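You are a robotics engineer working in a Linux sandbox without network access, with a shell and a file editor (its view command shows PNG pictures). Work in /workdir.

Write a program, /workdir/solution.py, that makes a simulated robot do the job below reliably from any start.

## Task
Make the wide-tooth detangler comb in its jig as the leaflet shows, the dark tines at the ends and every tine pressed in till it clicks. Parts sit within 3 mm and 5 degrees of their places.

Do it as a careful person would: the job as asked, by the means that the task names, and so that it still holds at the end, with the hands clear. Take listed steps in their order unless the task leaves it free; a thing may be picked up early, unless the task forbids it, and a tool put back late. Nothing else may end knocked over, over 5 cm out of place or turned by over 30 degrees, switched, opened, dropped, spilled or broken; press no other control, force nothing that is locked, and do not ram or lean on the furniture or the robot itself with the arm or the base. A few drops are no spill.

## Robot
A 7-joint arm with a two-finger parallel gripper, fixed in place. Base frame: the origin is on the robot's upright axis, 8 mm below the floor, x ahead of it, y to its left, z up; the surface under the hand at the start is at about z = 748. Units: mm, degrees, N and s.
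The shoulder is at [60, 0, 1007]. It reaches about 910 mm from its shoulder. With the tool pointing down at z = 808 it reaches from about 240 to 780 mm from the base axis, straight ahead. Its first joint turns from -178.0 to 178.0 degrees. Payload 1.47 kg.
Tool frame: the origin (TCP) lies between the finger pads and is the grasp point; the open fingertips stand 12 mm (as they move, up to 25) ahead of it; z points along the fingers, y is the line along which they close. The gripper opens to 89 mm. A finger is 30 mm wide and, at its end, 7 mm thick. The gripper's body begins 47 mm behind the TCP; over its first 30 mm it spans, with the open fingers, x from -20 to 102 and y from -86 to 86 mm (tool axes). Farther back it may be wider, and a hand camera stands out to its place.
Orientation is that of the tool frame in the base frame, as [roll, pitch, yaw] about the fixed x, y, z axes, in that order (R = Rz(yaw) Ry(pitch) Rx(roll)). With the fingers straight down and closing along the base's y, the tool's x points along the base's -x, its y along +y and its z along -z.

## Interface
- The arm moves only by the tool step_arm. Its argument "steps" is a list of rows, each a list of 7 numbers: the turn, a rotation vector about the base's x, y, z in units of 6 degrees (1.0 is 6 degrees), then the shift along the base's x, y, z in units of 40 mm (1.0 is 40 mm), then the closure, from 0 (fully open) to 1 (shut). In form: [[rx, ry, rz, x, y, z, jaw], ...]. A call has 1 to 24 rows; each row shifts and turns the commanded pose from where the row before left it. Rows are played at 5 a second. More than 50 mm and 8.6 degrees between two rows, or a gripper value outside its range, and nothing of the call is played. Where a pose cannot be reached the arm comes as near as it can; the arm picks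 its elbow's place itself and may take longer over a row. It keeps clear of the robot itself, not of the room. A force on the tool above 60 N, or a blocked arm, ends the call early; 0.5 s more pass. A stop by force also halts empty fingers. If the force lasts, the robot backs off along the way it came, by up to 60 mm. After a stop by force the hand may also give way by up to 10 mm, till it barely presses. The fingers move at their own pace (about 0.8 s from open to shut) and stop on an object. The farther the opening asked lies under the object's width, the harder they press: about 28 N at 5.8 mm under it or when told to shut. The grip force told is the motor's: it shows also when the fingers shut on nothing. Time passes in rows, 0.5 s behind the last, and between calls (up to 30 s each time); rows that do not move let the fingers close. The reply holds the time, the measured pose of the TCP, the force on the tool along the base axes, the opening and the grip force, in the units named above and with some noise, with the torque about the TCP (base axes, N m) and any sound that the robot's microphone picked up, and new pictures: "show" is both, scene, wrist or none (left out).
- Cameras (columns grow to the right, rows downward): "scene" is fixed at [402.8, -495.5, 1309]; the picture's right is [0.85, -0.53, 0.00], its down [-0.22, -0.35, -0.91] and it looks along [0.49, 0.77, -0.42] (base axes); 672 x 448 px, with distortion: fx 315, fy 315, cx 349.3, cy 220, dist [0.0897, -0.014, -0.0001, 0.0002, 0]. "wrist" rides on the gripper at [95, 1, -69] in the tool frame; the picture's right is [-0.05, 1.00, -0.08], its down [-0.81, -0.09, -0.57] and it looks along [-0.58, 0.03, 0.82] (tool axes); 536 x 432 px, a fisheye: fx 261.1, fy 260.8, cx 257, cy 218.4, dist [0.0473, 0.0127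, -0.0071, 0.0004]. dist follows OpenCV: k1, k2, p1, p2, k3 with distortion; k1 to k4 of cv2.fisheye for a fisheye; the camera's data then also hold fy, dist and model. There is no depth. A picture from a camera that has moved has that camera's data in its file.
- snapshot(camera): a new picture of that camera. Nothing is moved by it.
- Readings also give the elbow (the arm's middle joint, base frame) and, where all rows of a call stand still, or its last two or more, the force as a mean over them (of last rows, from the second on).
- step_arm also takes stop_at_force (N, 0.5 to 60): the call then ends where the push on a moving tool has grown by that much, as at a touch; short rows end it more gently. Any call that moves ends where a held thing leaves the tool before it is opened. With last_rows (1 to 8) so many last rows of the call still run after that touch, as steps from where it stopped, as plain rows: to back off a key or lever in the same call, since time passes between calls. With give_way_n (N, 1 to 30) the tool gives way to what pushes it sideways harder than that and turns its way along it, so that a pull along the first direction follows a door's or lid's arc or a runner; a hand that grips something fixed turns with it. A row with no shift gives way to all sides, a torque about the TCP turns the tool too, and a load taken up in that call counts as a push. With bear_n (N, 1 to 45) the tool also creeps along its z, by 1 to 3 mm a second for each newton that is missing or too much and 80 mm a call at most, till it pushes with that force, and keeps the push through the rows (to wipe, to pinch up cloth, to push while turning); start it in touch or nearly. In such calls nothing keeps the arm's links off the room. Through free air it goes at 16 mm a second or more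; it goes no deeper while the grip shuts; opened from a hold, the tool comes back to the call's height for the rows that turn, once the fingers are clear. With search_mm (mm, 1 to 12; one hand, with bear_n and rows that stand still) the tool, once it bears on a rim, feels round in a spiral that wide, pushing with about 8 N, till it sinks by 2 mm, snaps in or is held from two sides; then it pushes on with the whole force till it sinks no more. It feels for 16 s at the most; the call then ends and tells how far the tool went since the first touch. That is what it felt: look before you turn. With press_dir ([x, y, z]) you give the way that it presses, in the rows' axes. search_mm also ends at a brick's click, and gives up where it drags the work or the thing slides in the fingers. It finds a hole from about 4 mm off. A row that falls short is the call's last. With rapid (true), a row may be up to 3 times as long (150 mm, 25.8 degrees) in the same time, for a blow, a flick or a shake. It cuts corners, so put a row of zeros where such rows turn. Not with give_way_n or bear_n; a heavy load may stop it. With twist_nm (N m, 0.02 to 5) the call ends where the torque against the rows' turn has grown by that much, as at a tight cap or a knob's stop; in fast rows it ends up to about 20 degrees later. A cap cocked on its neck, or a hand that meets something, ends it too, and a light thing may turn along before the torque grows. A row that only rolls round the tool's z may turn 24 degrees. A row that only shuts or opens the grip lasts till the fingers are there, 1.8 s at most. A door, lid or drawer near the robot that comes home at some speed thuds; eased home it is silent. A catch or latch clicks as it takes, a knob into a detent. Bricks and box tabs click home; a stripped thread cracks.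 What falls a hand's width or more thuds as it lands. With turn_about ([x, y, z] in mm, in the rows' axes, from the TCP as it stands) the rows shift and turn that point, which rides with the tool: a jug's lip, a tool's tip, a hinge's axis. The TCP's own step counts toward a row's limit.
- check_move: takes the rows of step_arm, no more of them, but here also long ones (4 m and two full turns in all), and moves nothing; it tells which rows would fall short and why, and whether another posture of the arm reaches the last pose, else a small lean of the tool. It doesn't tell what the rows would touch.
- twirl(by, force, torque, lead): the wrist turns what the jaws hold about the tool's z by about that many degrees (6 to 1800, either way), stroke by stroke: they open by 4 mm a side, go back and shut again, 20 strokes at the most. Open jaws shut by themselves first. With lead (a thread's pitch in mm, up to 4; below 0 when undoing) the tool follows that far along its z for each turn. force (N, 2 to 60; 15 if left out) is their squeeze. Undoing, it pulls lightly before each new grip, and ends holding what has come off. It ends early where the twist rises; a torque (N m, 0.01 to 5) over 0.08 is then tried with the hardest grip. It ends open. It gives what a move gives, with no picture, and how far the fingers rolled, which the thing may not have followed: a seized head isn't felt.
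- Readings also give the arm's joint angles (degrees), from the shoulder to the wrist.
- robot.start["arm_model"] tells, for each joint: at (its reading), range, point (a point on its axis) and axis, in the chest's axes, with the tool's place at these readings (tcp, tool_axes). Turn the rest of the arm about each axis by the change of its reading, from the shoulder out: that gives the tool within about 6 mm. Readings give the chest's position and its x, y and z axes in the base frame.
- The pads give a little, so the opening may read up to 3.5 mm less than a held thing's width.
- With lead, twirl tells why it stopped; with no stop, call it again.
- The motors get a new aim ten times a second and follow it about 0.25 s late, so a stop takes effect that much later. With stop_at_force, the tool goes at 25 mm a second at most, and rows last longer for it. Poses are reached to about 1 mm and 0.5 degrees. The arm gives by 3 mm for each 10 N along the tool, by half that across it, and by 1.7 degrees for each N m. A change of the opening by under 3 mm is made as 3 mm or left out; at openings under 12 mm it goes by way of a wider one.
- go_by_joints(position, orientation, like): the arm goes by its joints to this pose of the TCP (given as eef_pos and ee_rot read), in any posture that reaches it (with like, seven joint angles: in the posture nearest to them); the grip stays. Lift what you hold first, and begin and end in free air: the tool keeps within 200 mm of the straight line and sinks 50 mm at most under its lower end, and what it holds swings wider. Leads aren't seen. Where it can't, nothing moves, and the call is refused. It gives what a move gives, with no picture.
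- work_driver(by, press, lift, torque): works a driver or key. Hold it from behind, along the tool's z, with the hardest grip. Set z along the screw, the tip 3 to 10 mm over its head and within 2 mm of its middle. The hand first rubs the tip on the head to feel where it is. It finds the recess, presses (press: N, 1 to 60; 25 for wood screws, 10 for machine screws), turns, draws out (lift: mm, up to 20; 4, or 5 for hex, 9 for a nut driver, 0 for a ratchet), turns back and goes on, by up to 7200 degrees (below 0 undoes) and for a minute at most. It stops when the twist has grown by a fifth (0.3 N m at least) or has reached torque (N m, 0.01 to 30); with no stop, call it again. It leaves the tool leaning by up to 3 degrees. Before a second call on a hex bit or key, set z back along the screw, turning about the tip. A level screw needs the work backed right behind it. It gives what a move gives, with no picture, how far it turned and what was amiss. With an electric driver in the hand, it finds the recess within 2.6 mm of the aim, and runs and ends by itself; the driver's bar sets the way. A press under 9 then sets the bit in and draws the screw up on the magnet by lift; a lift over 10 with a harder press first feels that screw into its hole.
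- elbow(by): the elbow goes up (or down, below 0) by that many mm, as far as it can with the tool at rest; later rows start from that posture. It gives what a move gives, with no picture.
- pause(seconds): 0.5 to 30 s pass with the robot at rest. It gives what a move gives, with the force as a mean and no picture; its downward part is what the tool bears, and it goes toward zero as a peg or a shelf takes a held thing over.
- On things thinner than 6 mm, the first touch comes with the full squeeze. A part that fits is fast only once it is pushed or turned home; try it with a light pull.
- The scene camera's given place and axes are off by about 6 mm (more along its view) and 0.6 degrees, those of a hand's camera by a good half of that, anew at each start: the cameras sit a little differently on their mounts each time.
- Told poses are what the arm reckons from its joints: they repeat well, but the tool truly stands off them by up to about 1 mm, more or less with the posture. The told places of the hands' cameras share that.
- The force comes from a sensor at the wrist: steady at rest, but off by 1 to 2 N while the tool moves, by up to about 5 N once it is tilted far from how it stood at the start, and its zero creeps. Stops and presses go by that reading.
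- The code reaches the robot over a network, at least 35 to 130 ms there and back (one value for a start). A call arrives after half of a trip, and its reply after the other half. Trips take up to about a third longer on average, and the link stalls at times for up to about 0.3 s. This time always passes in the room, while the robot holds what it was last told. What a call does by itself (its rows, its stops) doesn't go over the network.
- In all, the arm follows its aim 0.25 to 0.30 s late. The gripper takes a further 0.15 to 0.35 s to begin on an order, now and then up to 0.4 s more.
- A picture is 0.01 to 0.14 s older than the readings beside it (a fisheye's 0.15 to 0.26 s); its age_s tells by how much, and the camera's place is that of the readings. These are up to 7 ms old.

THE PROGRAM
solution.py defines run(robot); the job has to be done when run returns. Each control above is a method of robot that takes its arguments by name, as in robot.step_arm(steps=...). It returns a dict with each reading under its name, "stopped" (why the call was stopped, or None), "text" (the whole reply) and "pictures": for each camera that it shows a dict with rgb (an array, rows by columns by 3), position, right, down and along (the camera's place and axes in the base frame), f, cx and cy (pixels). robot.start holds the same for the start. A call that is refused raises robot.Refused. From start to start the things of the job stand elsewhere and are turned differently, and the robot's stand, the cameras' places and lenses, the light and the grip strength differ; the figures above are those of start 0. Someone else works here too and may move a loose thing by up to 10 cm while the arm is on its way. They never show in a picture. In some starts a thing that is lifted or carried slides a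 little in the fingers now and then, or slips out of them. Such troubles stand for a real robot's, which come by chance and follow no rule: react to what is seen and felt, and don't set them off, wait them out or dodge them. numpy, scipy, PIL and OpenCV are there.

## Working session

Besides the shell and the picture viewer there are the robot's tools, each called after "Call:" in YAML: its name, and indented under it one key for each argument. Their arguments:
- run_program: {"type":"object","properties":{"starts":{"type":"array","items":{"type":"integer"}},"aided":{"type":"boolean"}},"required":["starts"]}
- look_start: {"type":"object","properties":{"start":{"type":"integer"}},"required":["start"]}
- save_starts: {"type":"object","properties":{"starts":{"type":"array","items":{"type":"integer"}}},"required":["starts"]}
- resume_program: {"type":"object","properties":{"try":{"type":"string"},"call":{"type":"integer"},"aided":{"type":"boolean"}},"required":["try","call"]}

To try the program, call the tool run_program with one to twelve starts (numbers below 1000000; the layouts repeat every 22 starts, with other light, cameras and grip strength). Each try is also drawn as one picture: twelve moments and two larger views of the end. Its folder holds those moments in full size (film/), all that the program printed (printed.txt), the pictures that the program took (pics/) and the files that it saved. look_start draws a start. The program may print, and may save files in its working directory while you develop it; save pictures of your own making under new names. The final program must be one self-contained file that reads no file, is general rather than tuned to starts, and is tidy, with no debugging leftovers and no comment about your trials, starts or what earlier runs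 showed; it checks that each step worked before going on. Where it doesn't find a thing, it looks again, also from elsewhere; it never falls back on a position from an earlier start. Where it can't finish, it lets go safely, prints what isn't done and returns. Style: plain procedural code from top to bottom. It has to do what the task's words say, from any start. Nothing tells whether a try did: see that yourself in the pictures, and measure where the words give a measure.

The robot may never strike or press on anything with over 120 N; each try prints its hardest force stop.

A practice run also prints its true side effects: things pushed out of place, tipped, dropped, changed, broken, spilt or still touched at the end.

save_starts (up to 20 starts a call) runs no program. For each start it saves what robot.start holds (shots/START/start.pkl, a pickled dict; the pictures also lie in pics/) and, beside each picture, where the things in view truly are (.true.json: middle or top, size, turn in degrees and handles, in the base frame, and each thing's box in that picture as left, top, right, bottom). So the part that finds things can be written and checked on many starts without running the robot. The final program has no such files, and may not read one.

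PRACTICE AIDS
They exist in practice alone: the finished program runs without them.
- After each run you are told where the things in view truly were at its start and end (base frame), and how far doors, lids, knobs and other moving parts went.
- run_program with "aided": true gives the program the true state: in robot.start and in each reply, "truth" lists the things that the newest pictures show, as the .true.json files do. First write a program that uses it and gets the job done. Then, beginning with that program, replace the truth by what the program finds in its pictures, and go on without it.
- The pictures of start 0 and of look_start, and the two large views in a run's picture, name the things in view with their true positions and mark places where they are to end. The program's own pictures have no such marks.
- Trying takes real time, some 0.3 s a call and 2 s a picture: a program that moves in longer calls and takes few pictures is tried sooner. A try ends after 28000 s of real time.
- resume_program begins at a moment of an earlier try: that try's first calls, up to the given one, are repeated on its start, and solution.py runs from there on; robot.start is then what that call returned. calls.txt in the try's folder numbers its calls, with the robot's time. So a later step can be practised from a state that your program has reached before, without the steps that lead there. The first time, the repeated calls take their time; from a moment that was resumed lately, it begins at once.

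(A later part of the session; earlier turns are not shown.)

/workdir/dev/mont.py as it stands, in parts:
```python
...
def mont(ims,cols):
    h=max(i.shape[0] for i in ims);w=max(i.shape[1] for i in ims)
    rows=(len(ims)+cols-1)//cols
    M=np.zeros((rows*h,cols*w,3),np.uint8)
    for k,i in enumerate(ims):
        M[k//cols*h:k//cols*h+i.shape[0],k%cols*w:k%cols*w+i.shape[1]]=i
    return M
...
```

Call:
run_program:
  starts: [0]
  aided: true

```text
start 0: the program ran to its end; ended at 34 s after 36 calls; force stops 0; side effects: none; picture: runs/004_start0/film.png
truly, at the start (base frame, mm): comb spine middle [504.0, 275.0, 759.0], turned 59.0 degrees; end tine middle [621.0, 418.0, 784.0], turned -90.0 degrees; comb tine middle [541.0, 418.0, 782.0], turned -90.0 degrees; comb tine middle [581.0, 418.0, 782.0], turned -90.0 degrees; comb tine middle [661.0, 418.0, 782.0], turned -90.0 degrees; comb tine middle [539.0, 18.0, 782.0], turned -90.0 degrees; comb tine middle [620.0, 18.0, 782.0], turned -90.0 degrees; comb tine middle [580.0, 18.0, 782.0], turned -90.0 degrees; end tine middle [660.0, 18.0, 784.0], turned -90.0 degrees
truly, at the end (base frame, mm): comb spine middle [504.0, 275.0, 759.0], turned 59.0 degrees; end tine middle [621.0, 418.0, 784.0], turned -90.0 degrees; comb tine middle [541.0, 418.0, 782.0], turned -90.0 degrees; comb tine middle [581.0, 418.0, 782.0], turned -90.0 degrees; comb tine middle [661.0, 418.0, 782.0], turned -90.0 degrees; comb tine middle [539.0, 18.0, 782.0], turned -90.0 degrees; comb tine middle [620.0, 18.0, 782.0], turned -90.0 degrees; comb tine middle [580.0, 18.0, 782.0], turned -90.0 degrees; end tine middle [660.0, 18.0, 784.0], turned -90.0 degrees; comb leaflet middle [837.0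, 176.0, 875.0], turned -89.0 degrees; lavender roller bottle middle [655.0, -65.0, 777.0], turned -141.0 degrees; rosemary roller bottle middle [535.0, -107.0, 777.0], turned -147.0 degrees; jojoba roller bottle middle [457.0, -96.0, 777.0], turned -27.0 degrees
move [ 600  218 1050] -> [600.5, 217.4, 1051.1] [180.0, 19.8, -179.8] [0.1, 0.0, 0.0] 88.8 None
time: 1.8
eef_pos: [600.5, 217.4, 1051.1]
ee_rot: [180.0, 19.8, -179.8]
force: [0.1, 0.0, 0.0]
torque: [0.01, 0.01, -0.01]
finger_gap: 88.8
finger_force: 0.0
joint angles: [30.2, 6.3, -6.0, 101.7, -9.0, 54.2, -151.7]
elbow: [135.0, 36.9, 1293.0]
joints allow a turn about the tool's z of: [330.0, -20.0]
chest position: [0.2, -0.0, 1007.0]
chest axes: [[1.0, 0.0, 0.0], [0.0, 1.0, 0.0], [0.0, 0.0, 1.0]]
dict_keys(['stopped', 'text', 'time', 'eef_pos', 'ee_rot', 'force', 'torque', 'finger_gap', 'finger_force', 'joint angles', 'elbow', "joints allow a turn about the tool's z of", 'chest position', 'chest axes', 'truth', 'pictures'])
taken dict_keys(['stopped', 'text', 'taken', 'truth', 'pictures'])
move [ 720  290 1010] -> [720.2, 289.7, 1011.2] [-179.9, 29.9, 180.0] [0.1, 0.3, 0.2] 88.8 None
move [680 290 900] -> [680.7, 288.8, 902.5] [-180.0, 30.1, 179.9] [0.3, -0.1, 0.8] 88.8 None
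move [ 720  150 1010] -> [720.0, 149.0, 1011.2] [-180.0, 29.9, -180.0] [0.2, -0.3, 0.3] 88.8 None
move [680 150 900] -> [680.4, 149.7, 900.9] [-179.9, 29.9, -180.0] [0.2, 0.1, 0.7] 88.8 None
move [600 218 900] -> [600.9, 216.8, 899.7] [-179.9, 0.0, -179.9] [0.6, -0.2, 0.0] 88.8 None
move [600 218 830] -> [600.9, 216.8, 830.4] [-179.9, 0.0, -179.9] [0.0, -0.1, 0.3] 88.8 None
move [620 280 810] -> [621.1, 279.8, 809.4] [-179.9, 0.0, -179.9] [0.2, 0.0, 0.2] 88.8 None
move [620 150 810] -> [620.6, 150.8, 810.3] [179.9, 0.1, -179.8] [0.6, -0.1, 0.7] 88.8 None
move [640 218 880] -> [641.2, 217.6, 879.9] [-179.9, -20.1, 179.8] [1.0, 0.2, 1.1] 88.8 None
move [520 275 880] -> [520.3, 274.2, 879.9] [179.9, 0.0, -179.9] [0.1, 0.4, 0.4] 88.8 None
move [520 275 820] -> [520.5, 274.7, 820.8] [-180.0, -0.2, 148.9] [0.5, 0.1, 0.5] 88.8 None
move [520 275 900] -> [520.1, 274.7, 899.8] [-179.8, 0.0, -179.9] [0.4, 0.0, 0.3] 88.8 None
move [600 418 900] -> [575.4, 373.8, 900.5] [-180.0, 0.1, -117.6] [0.9, -0.1, 0.6] 88.8 None
move [600 430 850] -> [576.1, 384.9, 850.2] [179.9, 0.1, -117.6] [0.2, 0.4, 0.4] 88.8 None
move [600 420 850] -> [577.2, 374.6, 849.9] [166.1, 24.7, -121.0] [0.1, 0.1, 0.3] 88.8 None
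move [600 218 900] -> [576.4, 297.3, 867.4] [172.1, 14.7, -119.5] [0.2, 0.3, 0.3] 88.8 None
move [600 218 820] -> [576.9, 296.2, 843.0] [172.0, 14.4, -119.9] [0.1, 0.0, 0.3] 88.8 None
move [600 218 900] -> [576.9, 295.7, 923.4] [172.0, 14.5, -119.8] [0.2, -0.1, 0.6] 88.8 None
```

```bash
cd /workdir; ls runs/004_start0 runs/004_start0/*/ | head -60 | tr '\n' ' '; cat > dev/view.py <<'E'
import pickle,cv2,numpy as np,sys
sys.path.insert(0,'dev')
from mont import mont
def show(P,idx,out,cols=2,sc=2,flip=True):
    ims=[]
    for i in idx:
        im=P[i]['rgb'][...,::-1]
        if flip: im=im[::-1,::-1]
        im=cv2.resize(im,None,fx=sc,fy=sc,interpolation=cv2.INTER_CUBIC)
        cv2.putText(im,str(i),(10,30),0,1,(0,0,255),2)
        ims.append(im)
    cv2.imwrite(out,mont(ims,cols))
E
python3 -c "
import sys;sys.path.insert(0,'dev')
from view import *
P=pickle.load(open('runs/004_start0/pics.pkl','rb'))
show(P,[1,3,2,4],'tmp/a.jpg',sc=1.8)
show(P,[6,7,8,10],'tmp/b.jpg',sc=1.8)
"; sed -n 24,28p runs/004_start0/calls.txt | cut -c1-300
```

```text
runs/004_start0: calls.txt film film.png pics pics.pkl printed.txt solution.py  runs/004_start0/film/: 00_0s.png 01_6s.png 02_6s.png 03_11s.png 04_17s.png 05_23s.png 06_23s.png 07_28s.png 08_33s.png 09_34s.png 10_34s.png 11_34s.png  runs/004_start0/pics/: 000_scene.json 000_scene.png 000_wrist.json 000_wrist.png 002_wrist.json 002_wrist.png 004_wrist.json 004_wrist.png 007_wrist.json 007_wrist.png 009_wrist.json 009_wrist.png 011_wrist.json 011_wrist.png 014_wrist.json 014_wrist.png 016_wrist.json 016_wrist.png 018_wrist.json 018_wrist.png 020_wrist.json 020_wrist.png 023_wrist.json 023_wrist.png 026_wrist.json 026_wrist.png 030_wrist.json 030_wrist.png 033_wrist.json 033_wrist.png 035_wrist.json 035_wrist.png 037_wrist.json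 037_wrist.png 039_wrist.json 039_wrist.png 24 22.6 s step_arm
25 25.8 s step_arm
26 26.0 s snapshot
27 27.8 s step_arm
28 27.9 s snapshot
```

View /workdir/tmp/a.jpg

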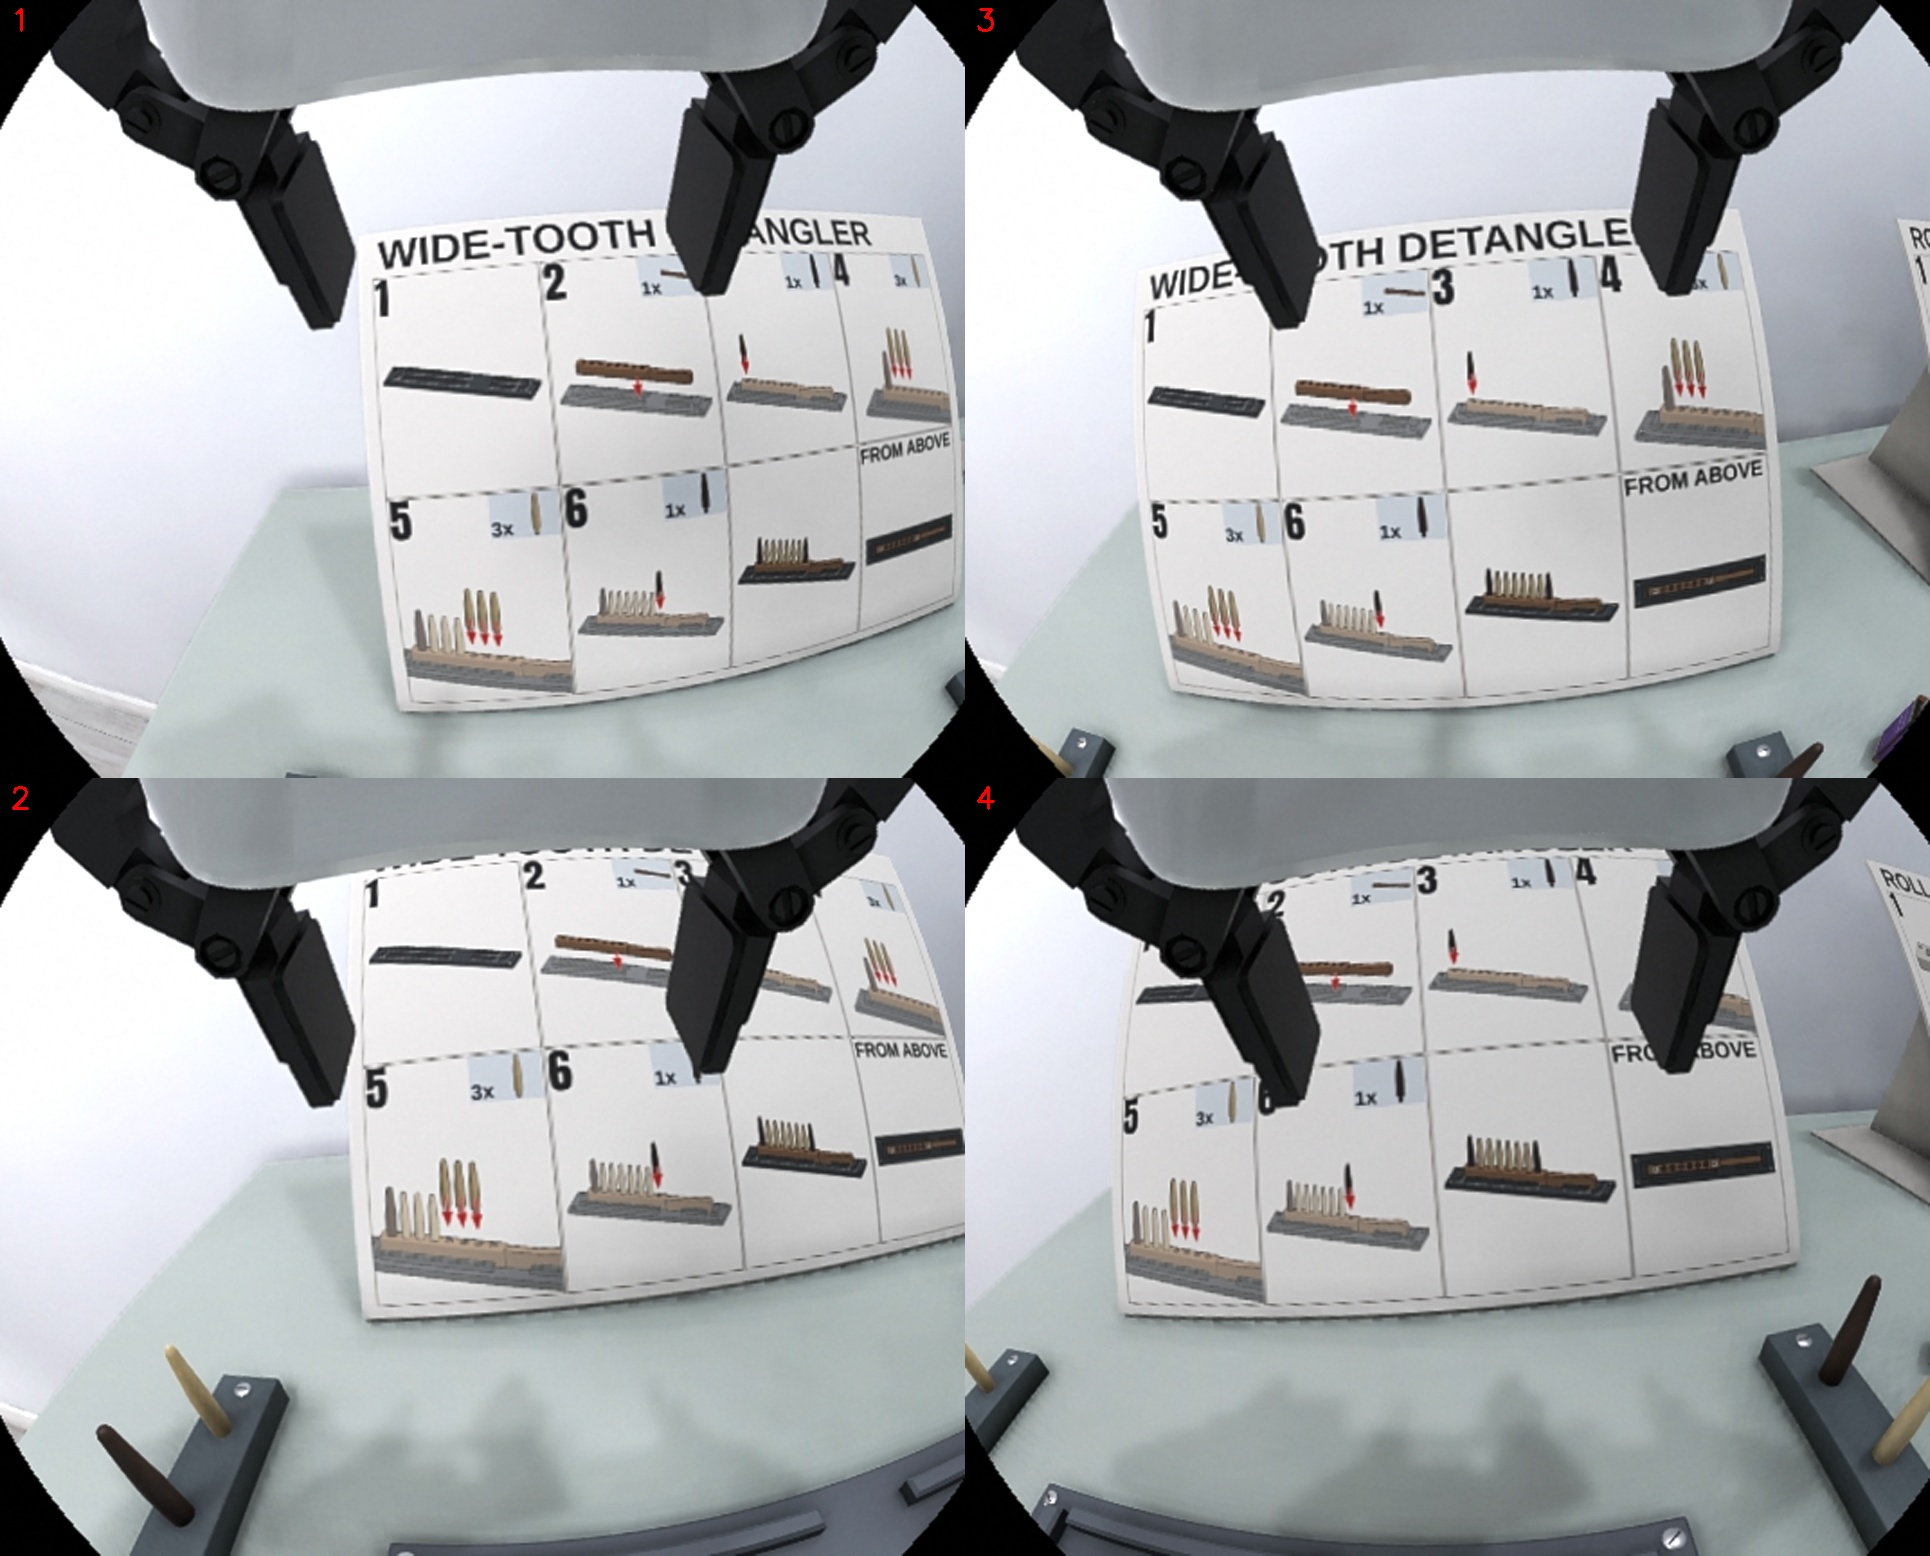

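View /workdir/tmp/b.jpg

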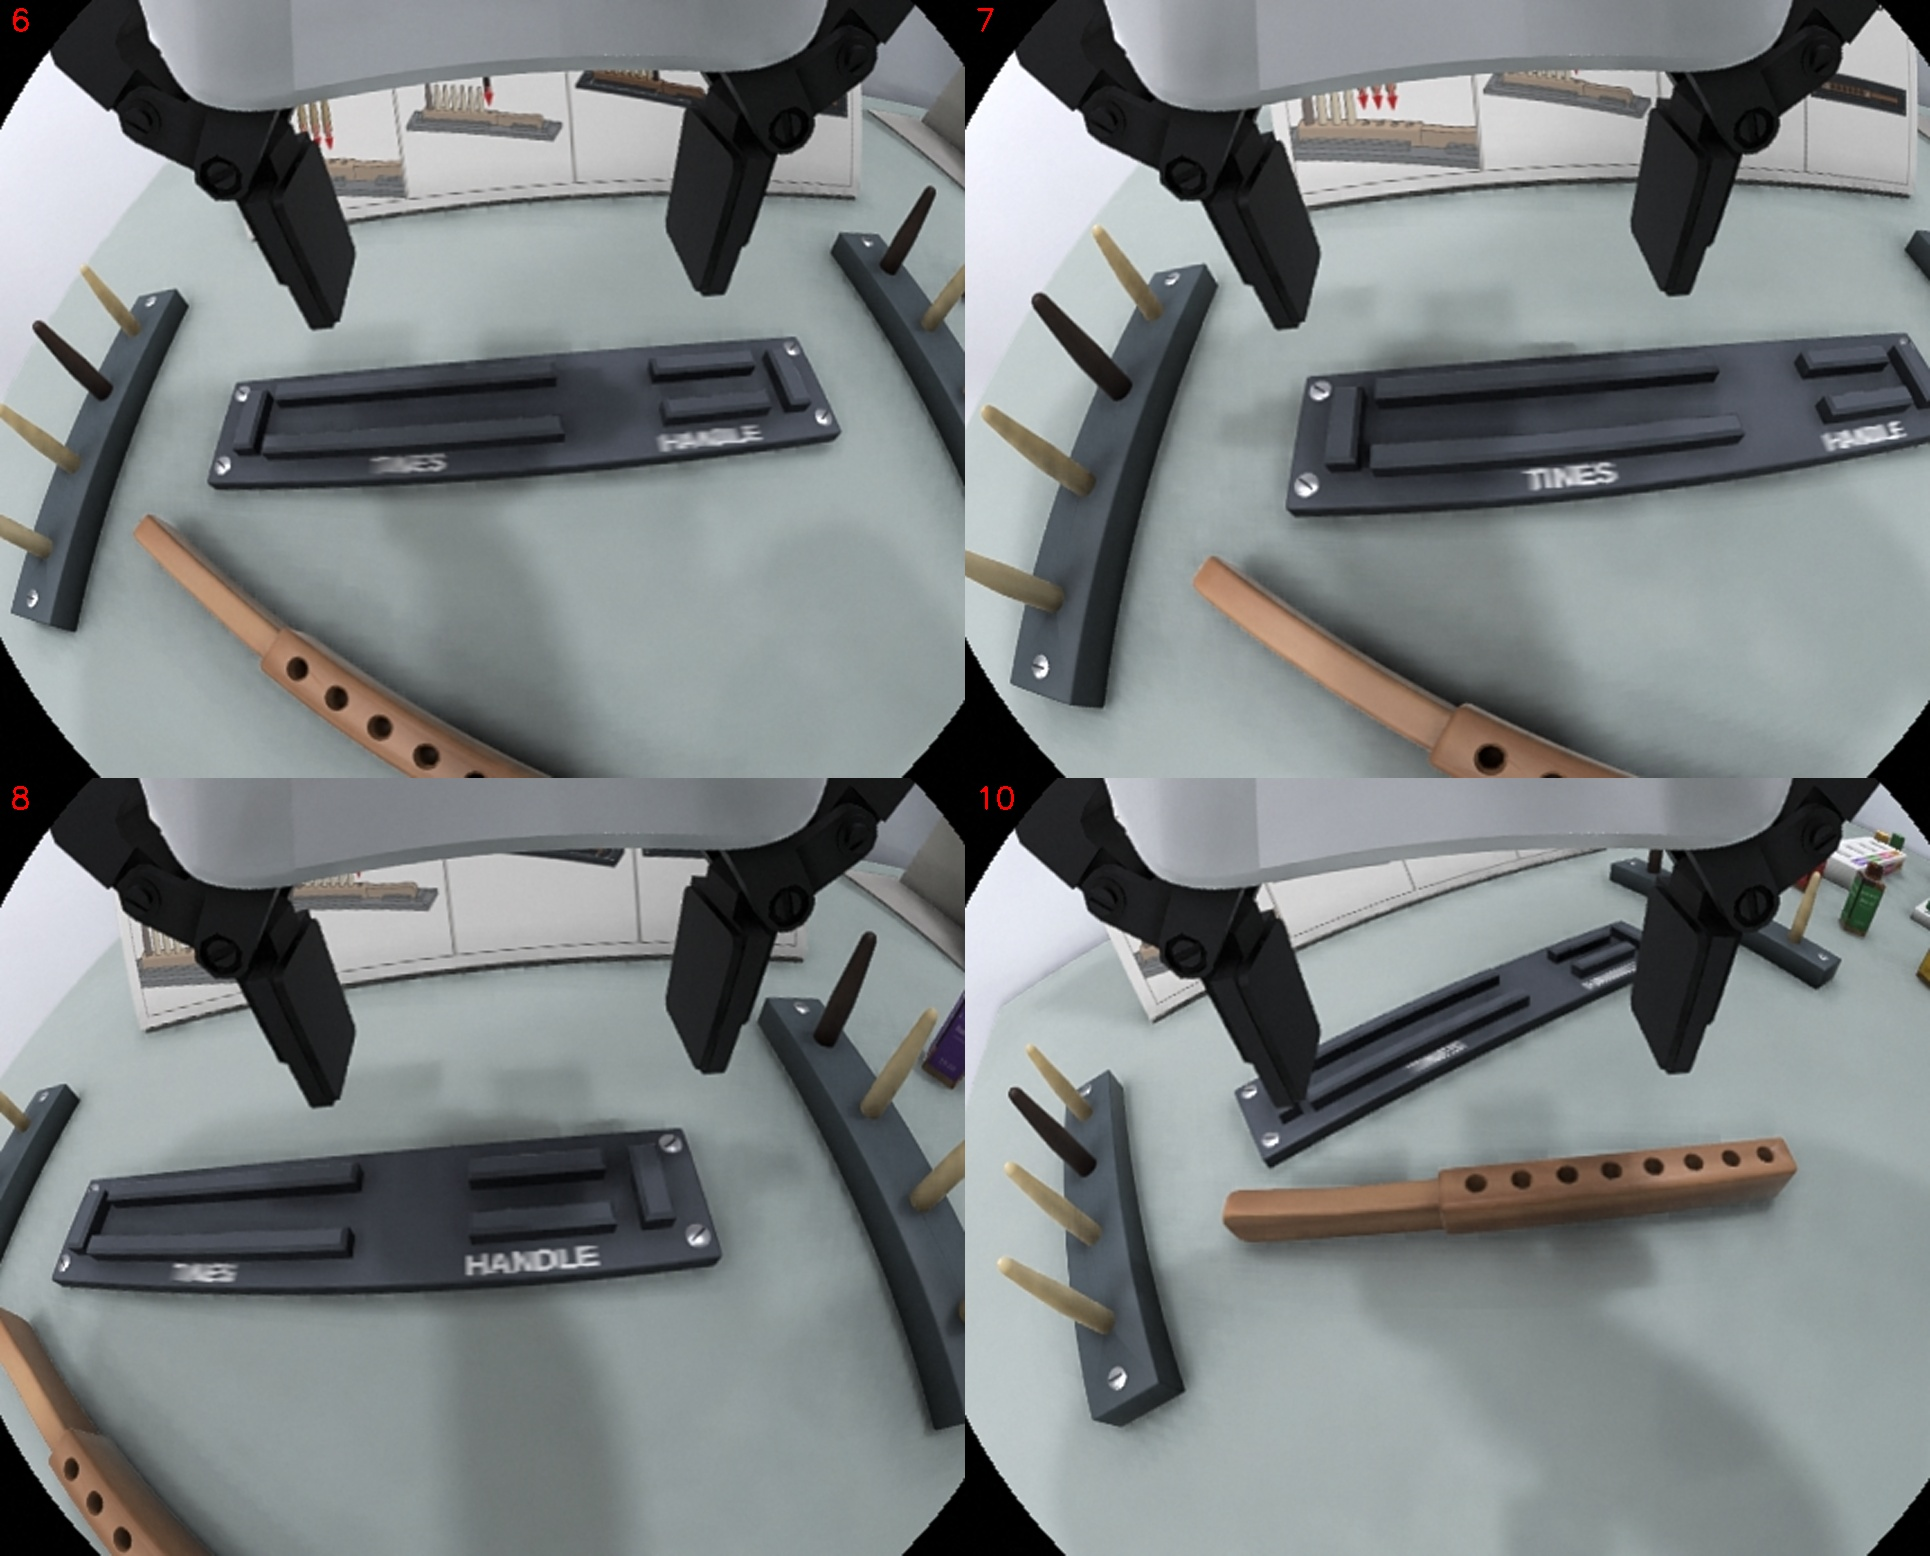

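```bash
cd /workdir; cat > dev/base.py <<'E'
import numpy as np, cv2, pickle
from scipy.spatial.transform import Rotation as Rot
S={}
def rot(r): return Rot.from_euler('xyz',r['ee_rot'],degrees=True).as_matrix()
def Rz(a): return Rot.from_euler('z',a,degrees=True).as_matrix()
def tool(head,tilt=0):
    return (Rot.from_euler('z',head,degrees=True)*Rot.from_euler('y',-tilt,degrees=True)).as_matrix()@np.diag([-1.,1,-1])
def heading(R): return np.degrees(np.arctan2(-R[0,1],R[1,1]))
def azim(p): return np.degrees(np.arctan2(p[1],p[0]-60))
def init(robot):
    S['r']=robot.start; S['jaw']=0; S['robot']=robot; S['pics']=[]
def pos(): return np.array(S['r']['eef_pos'])
def play(rows,**kw):
    rows=[[float(x) for x in r] for r in rows]
    for i in range(0,len(rows),24):
        r=S['r']=S['robot'].step_arm(steps=rows[i:i+24],**kw)
        if r['stopped']: break
    return r
KNOWN=('time','eef_pos','ee_rot','force','torque','finger_','joint','elbow','chest')
def brief(tag,r):
    print(tag,r['eef_pos'],r['ee_rot'],'F',r['force'],'gap',r['finger_gap'],r['finger_force'],[l for l in r['text'].split('\n') if not l.startswith(KNOWN)])
def move(p,R=None,jaw=None,step=40,hold=0,quiet=False,**kw):
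    R0=rot(S['r']);p0=pos();p=np.array(p,float)
    R=R0 if R is None else R
    if jaw is not None: S['jaw']=jaw
    h0=azim(p0)+(heading(R0)-azim(p0))%360; h1=azim(p)+(heading(R)-azim(p))%360
    A=Rz(-h0)@R0;B=Rz(-h1)@R; w=Rot.from_matrix(B@A.T).as_rotvec(degrees=True)
    n=int(max(1,np.ceil(np.linalg.norm(p-p0)/step),np.ceil(np.hypot(np.linalg.norm(w),h1-h0)/8)))
    Rs=[Rz(h0+(h1-h0)*k/n)@Rot.from_rotvec(w*k/n,degrees=True).as_matrix()@A for k in range(n+1)]
    rows=[[*(Rot.from_matrix(Rs[k+1]@Rs[k].T).as_rotvec(degrees=True)/6),*((p-p0)/n/40),S['jaw']] for k in range(n)]+[[0]*6+[S['jaw']]]*hold
    r=play(rows,**kw)
    if not quiet: brief('move %s'%np.round(p,1),r)
    return r
def shift(d,n=1,hold=0,**kw):
    r=play([[0,0,0,*(np.array(d)/n/40),S['jaw']]]*n+[[0]*6+[S['jaw']]]*hold,**kw); brief('shift %s'%np.round(d,2),r); return r
def jaw(j):
    S['jaw']=j; r=play([[0]*6+[j]]*2); brief('jaw %s'%j,r); return r
def snap(cam='wrist'):
    r=play([[0]*6+[S['jaw']]]*2,show=cam)
    pic=r['pictures'][cam]; pic['eef_pos']=S['r']['eef_pos'];pic['ee_rot']=S['r']['ee_rot'];pic['truth']=r.get('truth');pic['gap']=r['finger_gap'];pic['q']=r['joint angles']
    S['pics'].append(pic); pickle.dump(S['pics'],open('pics.pkl','wb'))
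    return r
E
cat dev/base.py > solution.py; cat >> solution.py <<'E'
def run(robot):
    init(robot)
    print(robot.check_move(steps=[[0,0,0,10,0,-3,0]]))
    print(robot.check_move(steps=[[0,0,0,1,0,-3,0],[0,0,15,0,0,0,0]]))
    print(robot.check_move(steps=[[0,0,0,1,0,-3,0]]))
    def v(p,h,t=0): move(p,tool(h,t),quiet=True); snap()
    v([600,218,950],0,-15)
    v([600,218,850],0,0)
    v([620,218,810],0,0)
    v([590,218,850],0,-25)
    v([520,275,850],-31)
    v([520,275,810],-31,-25)
    v([520,275,850],-121)
    v([600,118,900],-90,-15)
    v([600,30,860],-90,0)
    v([560,218,880],180,0)
    v([560,218,830],180,-20)
    v([480,275,840],149,0)
    v([600,300,900],90,0)
    v([600,250,900],90,-20)
    v([600,430,860],90,0)
    v([600,420,880],90,25)
    v([600,330,860],90,0)
    v([600,330,820],90,0)
    for d in ([0.3,0,0],[0.3,0,0],[-0.3,0,0],[-0.3,0,0],[0,.3,0],[0,.3,0],[0,-.3,0],[0,-.3,0],[0,0,-.3],[0,0,-5],[0,0,5],[0,1,0],[0,-1,0],[0,0,0]): shift(d)
    for j in (0.3,0.5,0.7,0.8,0.9,1): jaw(j); snap()
    move([520,150,800],tool(90)); shift([0,0,-40],20,stop_at_force=4); shift([0,0,0],2); snap();shift([0,0,10],2);jaw(0.7); shift([0,0,-20],20,stop_at_force=4);shift([0,0,0],2);shift([0,0,30],2)
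E
```

```text
(no output)
```

Call:
run_program:
  starts: [0]
  aided: true

```text
start 0: the program ran to its end; ended at 94 s after 74 calls; force stops 0; side effects: none; picture: runs/005_start0/film.png
truly, at the start (base frame, mm): comb spine middle [504.0, 275.0, 759.0], turned 59.0 degrees; end tine middle [621.0, 418.0, 784.0], turned -90.0 degrees; comb tine middle [541.0, 418.0, 782.0], turned -90.0 degrees; comb tine middle [581.0, 418.0, 782.0], turned -90.0 degrees; comb tine middle [661.0, 418.0, 782.0], turned -90.0 degrees; comb tine middle [539.0, 18.0, 782.0], turned -90.0 degrees; comb tine middle [620.0, 18.0, 782.0], turned -90.0 degrees; comb tine middle [580.0, 18.0, 782.0], turned -90.0 degrees; end tine middle [660.0, 18.0, 784.0], turned -90.0 degrees
truly, at the end (base frame, mm): comb spine middle [410.0, 245.0, 759.0], turned 68.0 degrees; comb tine middle [661.0, 418.0, 782.0], turned -90.0 degrees; comb tine middle [539.0, 18.0, 782.0], turned -90.0 degrees; comb tine middle [620.0, 18.0, 782.0], turned -90.0 degrees; comb tine middle [580.0, 18.0, 782.0], turned -90.0 degrees; end tine middle [660.0, 18.0, 784.0], turned -90.0 degrees; lavender roller bottle middle [655.0, -65.0, 777.0], turned -141.0 degrees; jojoba roller bottle middle [457.0, -96.0, 777.0], turned -27.0 degrees; rosemary roller bottle middle [535.0, -107.0, 777.0], turned -147.0 degrees; rosehip roller bottle middle [601.0, -146.0, 777.0], turned -108.0 degrees; comb leaflet middle [837.0, 176.0, 875.0], turned -89.0 degrees
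0.1] F [-0.1, 0.1, 0.4] gap 88.8 0.0 []
shift [ 0.   0.  -0.3] [599.3, 330.3, 819.0] [-179.9, -0.2, -90.0] F [-0.2, -0.2, 0.4] gap 88.8 0.0 []
shift [ 0  0 -5] [599.9, 330.7, 814.5] [-179.9, -0.2, -90.0] F [0.5, 0.0, 0.0] gap 88.8 0.1 []
shift [0 0 5] [599.5, 330.3, 818.8] [-179.9, -0.2, -90.0] F [0.3, 0.0, 0.4] gap 88.8 0.1 []
shift [0 1 0] [600.0, 331.4, 819.0] [-179.9, -0.2, -90.0] F [0.4, 0.1, 0.2] gap 88.8 0.0 []
shift [ 0 -1  0] [599.3, 330.2, 818.8] [180.0, -0.2, -90.1] F [0.1, 0.4, 0.3] gap 88.8 0.0 []
shift [0 0 0] [599.4, 330.5, 819.1] [-179.9, -0.2, -90.0] F [0.1, 0.3, 0.2] gap 88.8 0.0 ['mean force: [0.14, 0.37, 0.28]']
jaw 0.3 [599.4, 330.5, 819.0] [-179.9, -0.2, -90.0] F [0.2, 0.3, 0.4] gap 62.1 0.0 ['mean force: [0.13, 0.36, 0.28]']
jaw 0.5 [599.4, 330.5, 819.0] [-179.9, -0.2, -90.0] F [0.2, 0.3, 0.3] gap 44.9 0.2 ['mean force: [0.13, 0.36, 0.29]']
jaw 0.7 [599.4, 330.5, 819.0] [-179.9, -0.2, -90.0] F [0.1, 0.3, 0.3] gap 26.9 0.0 ['mean force: [0.11, 0.34, 0.29]']
jaw 0.8 [599.4, 330.5, 819.0] [-179.9, -0.2, -90.0] F [0.1, 0.3, 0.2] gap 17.9 0.1 ['mean force: [0.12, 0.33, 0.28]']
jaw 0.9 [599.4, 330.5, 819.0] [-179.9, -0.2, -90.0] F [0.1, 0.3, 0.2] gap 8.1 0.0 ['mean force: [0.12, 0.32, 0.27]']
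jaw 1 [599.4, 330.5, 819.0] [-179.9, -0.2, -90.0] F [0.1, 0.4, 0.3] gap 0.0 21.5 ['mean force: [0.12, 0.3, 0.28]']
move [520. 150. 800.] [521.1, 150.3, 800.3] [180.0, -0.2, -90.1] F [0.2, 0.3, 0.1] gap 0.0 21.7 []
shift [  0   0 -40] [520.3, 150.3, 772.2] [180.0, -0.2, -90.0] F [0.0, 0.0, 0.8] gap 0.0 22.4 ["stopped in row 16: the force on the tool changed by as much as was asked; the commanded pose now lies on the row's line, as far along as the tool got"]
shift [0 0 0] [520.4, 150.2, 772.2] [-179.9, -0.2, -90.0] F [0.1, -0.1, 0.5] gap 0.0 23.2 ['mean force: [0.09, 0.07, 0.51]']
shift [ 0  0 10] [519.9, 149.4, 781.6] [-179.9, -0.2, -90.1] F [-0.2, 0.1, 0.3] gap 0.0 22.0 []
jaw 0.7 [520.0, 149.6, 781.8] [-179.9, -0.2, -90.1] F [-0.1, 0.0, 0.3] gap 26.9 0.2 ['mean force: [-0.03, 0.0, 0.32]']
shift [  0   0 -20] [520.3, 149.9, 772.8] [180.0, -0.2, -90.1] F [0.1, -0.2, 0.8] gap 26.9 0.3 ["stopped in row 11: the force on the tool changed by as much as was asked; the commanded pose now lies on the row's line, as far along as the tool got"]
shift [0 0 0] [520.4, 150.0, 772.8] [-179.9, -0.2, -90.1] F [0.2, -0.2, 0.5] gap 26.9 0.1 ['mean force: [0.2, -0.12, 0.62]']
shift [ 0  0 30] [520.0, 150.5, 802.7] [-179.9, -0.2, -90.0] F [0.1, 0.0, 0.1] gap 26.9 0.1 []
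```

```bash
cd /workdir; head -12 runs/005_start0/printed.txt | cut -c1-900; python3 -c "
import sys;sys.path.insert(0,'dev')
from view import *
P=pickle.load(open('runs/005_start0/pics.pkl','rb'))
for i,p in enumerate(P[:18]): print(i,p['eef_pos'],p['q'],[t['centre'] for t in p['truth'] if t['name']=='comb spine'],p['age_s'])
print([t for t in P[0]['truth'] if 'tine' not in t['name']])
show(P,[0,3,9,13,14,15,16,17,20,21,22,23],'tmp/a.jpg',sc=1,cols=4)
"
```

```text
{'stopped': None, 'text': 'would fall short: row 1 (row 1: the arm is stretched; short by 147.0 mm and 0.0 degrees; no clear posture reaches the last pose from here)', 'would fall short': 'row 1 (row 1: the arm is stretched; short by 147.0 mm and 0.0 degrees; no clear posture reaches the last pose from here)', 'truth': [{'name': 'comb spine', 'centre': [504.0, 275.0, 759.0], 'size': [201.0, 15.0, 22.0], 'yaw': 59.0, 'tilt': 0, 'foot_top_z': [748.0, 769.0]}, {'name': 'end tine', 'centre': [621.0, 418.0, 784.0], 'size': [11.0, 11.0, 61.0], 'yaw': -90.0, 'tilt': 0, 'foot_top_z': [753.0, 815.0]}, {'name': 'comb tine', 'centre': [541.0, 418.0, 782.0], 'size': [9.0, 9.0, 57.0], 'yaw': -90.0, 'tilt': 0, 'foot_top_z': [753.0, 811.0]}, {'name': 'comb tine', 'centre': [581.0, 418.0, 782.0], 'size': [9.0, 9.0, 57.0], 'yaw': -90.0, 'tilt': 0, 'foot_top_z': [753.0, 811.0]}, {'name': 'comb tine', 'cen
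{'stopped': None, 'text': 'would fall short: row 2 (row 2: joint 7 at its end (1 is at the shoulder); short by 0.0 mm and 9.0 degrees; another posture of the arm reaches the last pose)', 'would fall short': 'row 2 (row 2: joint 7 at its end (1 is at the shoulder); short by 0.0 mm and 9.0 degrees; another posture of the arm reaches the last pose)', 'truth': [{'name': 'comb spine', 'centre': [504.0, 275.0, 759.0], 'size': [201.0, 15.0, 22.0], 'yaw': 59.0, 'tilt': 0, 'foot_top_z': [748.0, 769.0]}, {'name': 'end tine', 'centre': [621.0, 418.0, 784.0], 'size': [11.0, 11.0, 61.0], 'yaw': -90.0, 'tilt': 0, 'foot_top_z': [753.0, 815.0]}, {'name': 'comb tine', 'centre': [541.0, 418.0, 782.0], 'size': [9.0, 9.0, 57.0], 'yaw': -90.0, 'tilt': 0, 'foot_top_z': [753.0, 811.0]}, {'name': 'comb tine', 'centre': [581.0, 418.0, 782.0], 'size': [9.0, 9.0, 57.0], 'yaw': -90.0, 'tilt': 0, 'foot_top_z': [753.
{'stopped': None, 'text': 'every row is in reach', 'every row is in reach': '', 'truth': [{'name': 'comb spine', 'centre': [504.0, 275.0, 759.0], 'size': [201.0, 15.0, 22.0], 'yaw': 59.0, 'tilt': 0, 'foot_top_z': [748.0, 769.0]}, {'name': 'end tine', 'centre': [621.0, 418.0, 784.0], 'size': [11.0, 11.0, 61.0], 'yaw': -90.0, 'tilt': 0, 'foot_top_z': [753.0, 815.0]}, {'name': 'comb tine', 'centre': [541.0, 418.0, 782.0], 'size': [9.0, 9.0, 57.0], 'yaw': -90.0, 'tilt': 0, 'foot_top_z': [753.0, 811.0]}, {'name': 'comb tine', 'centre': [581.0, 418.0, 782.0], 'size': [9.0, 9.0, 57.0], 'yaw': -90.0, 'tilt': 0, 'foot_top_z': [753.0, 811.0]}, {'name': 'comb tine', 'centre': [661.0, 418.0, 782.0], 'size': [9.0, 9.0, 57.0], 'yaw': -90.0, 'tilt': 0, 'foot_top_z': [753.0, 811.0]}, {'name': 'comb tine', 'centre': [539.0, 18.0, 782.0], 'size': [9.0, 9.0, 57.0], 'yaw': -90.0, 'tilt': 0, 'foot_top_z': [7
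shift [0.3 0.  0. ] [599.5, 330.2, 819.8] [-179.9, -0.2, -90.0] F [0.2, 0.3, 0.6] gap 88.8 0.1 []
shift [0.3 0.  0. ] [599.5, 330.2, 819.9] [-179.9, -0.2, -90.0] F [0.2, 0.2, 0.6] gap 88.8 0.2 []
shift [-0.3  0.   0. ] [599.4, 330.3, 819.8] [-179.9, -0.2, -90.0] F [0.2, 0.3, 0.6] gap 88.8 0.1 []
shift [-0.3  0.   0. ] [599.5, 330.2, 819.8] [-179.9, -0.2, -90.0] F [0.2, 0.2, 0.6] gap 88.8 0.0 []
shift [0.  0.3 0. ] [599.4, 330.3, 819.8] [-179.9, -0.2, -90.0] F [0.2, 0.2, 0.6] gap 88.8 0.1 []
shift [0.  0.3 0. ] [600.1, 331.0, 819.9] [-179.9, -0.2, -90.0] F [-0.1, 0.0, 0.7] gap 88.8 0.0 []
shift [ 0.  -0.3  0. ] [600.0, 330.9, 819.7] [-179.9, -0.2, -90.1] F [-0.1, -0.2, 0.7] gap 88.8 0.0 []
shift [ 0.  -0.3  0. ] [599.4, 329.9, 819.8] [180.0, -0.2, -90.1] F [-0.1, 0.1, 0.4] gap 88.8 0.0 []
shift [ 0.   0.  -0.3] [599.3, 330.3, 819.0] [-179.9, -0.2, -90.0] F [-0.2, -0.2, 0.4] gap 88.8 0.0 []
0 [600.3, 218.0, 950.2] [22.6, 36.6, -4.3, 66.9, 7.3, 90.6, -161.8] [[504.0, 275.0, 759.0]] 0.179
1 [599.9, 217.7, 850.2] [27.6, 28.7, -6.7, 98.1, 4.2, 53.7, -160.9] [[504.0, 275.0, 759.0]] 0.181
2 [620.1, 217.6, 809.6] [26.3, 35.5, -6.1, 94.2, 4.3, 50.7, -161.4] [[504.0, 275.0, 759.0]] 0.203
3 [590.2, 218.7, 849.6] [20.0, 48.5, -1.8, 63.8, 9.1, 91.4, -162.8] [[504.0, 275.0, 759.0]] 0.181
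4 [520.4, 275.0, 850.9] [39.3, 20.5, -9.3, 110.7, 4.7, 49.2, -121.6] [[504.0, 275.0, 759.0]] 0.205
5 [520.2, 274.7, 810.0] [25.0, 34.5, -2.5, 95.6, 23.2, 67.2, -138.9] [[410.0, 245.0, 759.0]] 0.202
6 [519.9, 274.9, 849.5] [51.9, 22.0, -22.9, 110.5, 10.9, 49.7, -35.5] [[410.0, 245.0, 759.0]] 0.197
7 [599.2, 117.5, 900.1] [26.2, 19.4, -21.4, 105.8, 26.5, 57.4, -98.6] [[410.0, 245.0, 759.0]] 0.177
8 [600.6, 30.6, 859.8] [29.1, 22.9, -28.6, 108.6, 13.7, 51.8, -96.0] [[410.0, 245.0, 759.0]] 0.179
9 [560.0, 217.5, 880.6] [57.2, 23.9, -38.0, 106.2, 17.5, 55.9, 11.4] [[410.0, 245.0, 759.0]] 0.175
10 [559.5, 218.1, 829.1] [67.8, 22.5, -41.7, 127.4, 15.6, 18.5, 16.7] [[410.0, 245.0, 759.0]] 0.176
11 [480.4, 275.5, 840.6] [76.2, 22.2, -45.5, 118.3, 21.2, 48.1, 49.1] [[410.0, 245.0, 759.0]] 0.2
12 [600.1, 299.7, 899.5] [64.6, 42.9, -50.7, 82.5, 33.5, 70.4, 100.2] [[410.0, 245.0, 759.0]] 0.194
13 [600.6, 250.0, 900.7] [66.7, 49.2, -55.5, 77.1, 20.7, 78.3, 104.8] [[410.0, 245.0, 759.0]] 0.189
14 [599.5, 429.9, 859.7] [58.7, 59.6, -42.7, 54.5, 36.7, 77.2, 114.2] [[410.0, 245.0, 759.0]] 0.196
15 [600.4, 419.9, 880.3] [58.0, 43.9, -37.1, 81.1, 55.6, 59.8, 93.2] [[410.0, 245.0, 759.0]] 0.187
16 [600.1, 329.8, 860.3] [62.8, 47.3, -46.3, 80.0, 35.3, 67.7, 102.5] [[410.0, 245.0, 759.0]] 0.204
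17 [599.4, 330.2, 819.9] [63.6, 50.9, -46.3, 81.9, 38.5, 63.8, 100.8] [[410.0, 245.0, 759.0]] 0.197
[{'name': 'comb spine', 'centre': [504.0, 275.0, 759.0], 'size': [201.0, 15.0, 22.0], 'yaw': 59.0, 'tilt': 0, 'foot_top_z': [748.0, 769.0]}, {'name': 'comb leaflet', 'centre': [837.0, 176.0, 875.0], 'size': [404.0, 185.0, 255.0], 'yaw': -89.0, 'tilt': 0, 'foot_top_z': [748.0, 1003.0]}, {'name': 'lavender roller bottle', 'centre': [655.0, -65.0, 777.0], 'size': [20.0, 20.0, 59.0], 'yaw': -141.0, 'tilt': 0, 'foot_top_z': [748.0, 807.0]}, {'name': 'rosemary roller bottle', 'centre': [535.0, -107.0, 777.0], 'size': [20.0, 20.0, 59.0], 'yaw': -147.0, 'tilt': 0, 'foot_top_z': [748.0, 807.0]}, {'name': 'jojoba roller bottle', 'centre': [457.0, -96.0, 777.0], 'size': [20.0, 20.0, 59.0], 'yaw': -27.0, 'tilt': 0, 'foot_top_z': [748.0, 807.0]}, {'name': 'rosehip roller bottle', 'centre': [601.0, -146.0, 777.0], 'size': [20.0, 20.0, 59.0], 'yaw': -108.0, 'tilt': 0, 'foot_top_z': [748.0, 807.0]}]
```

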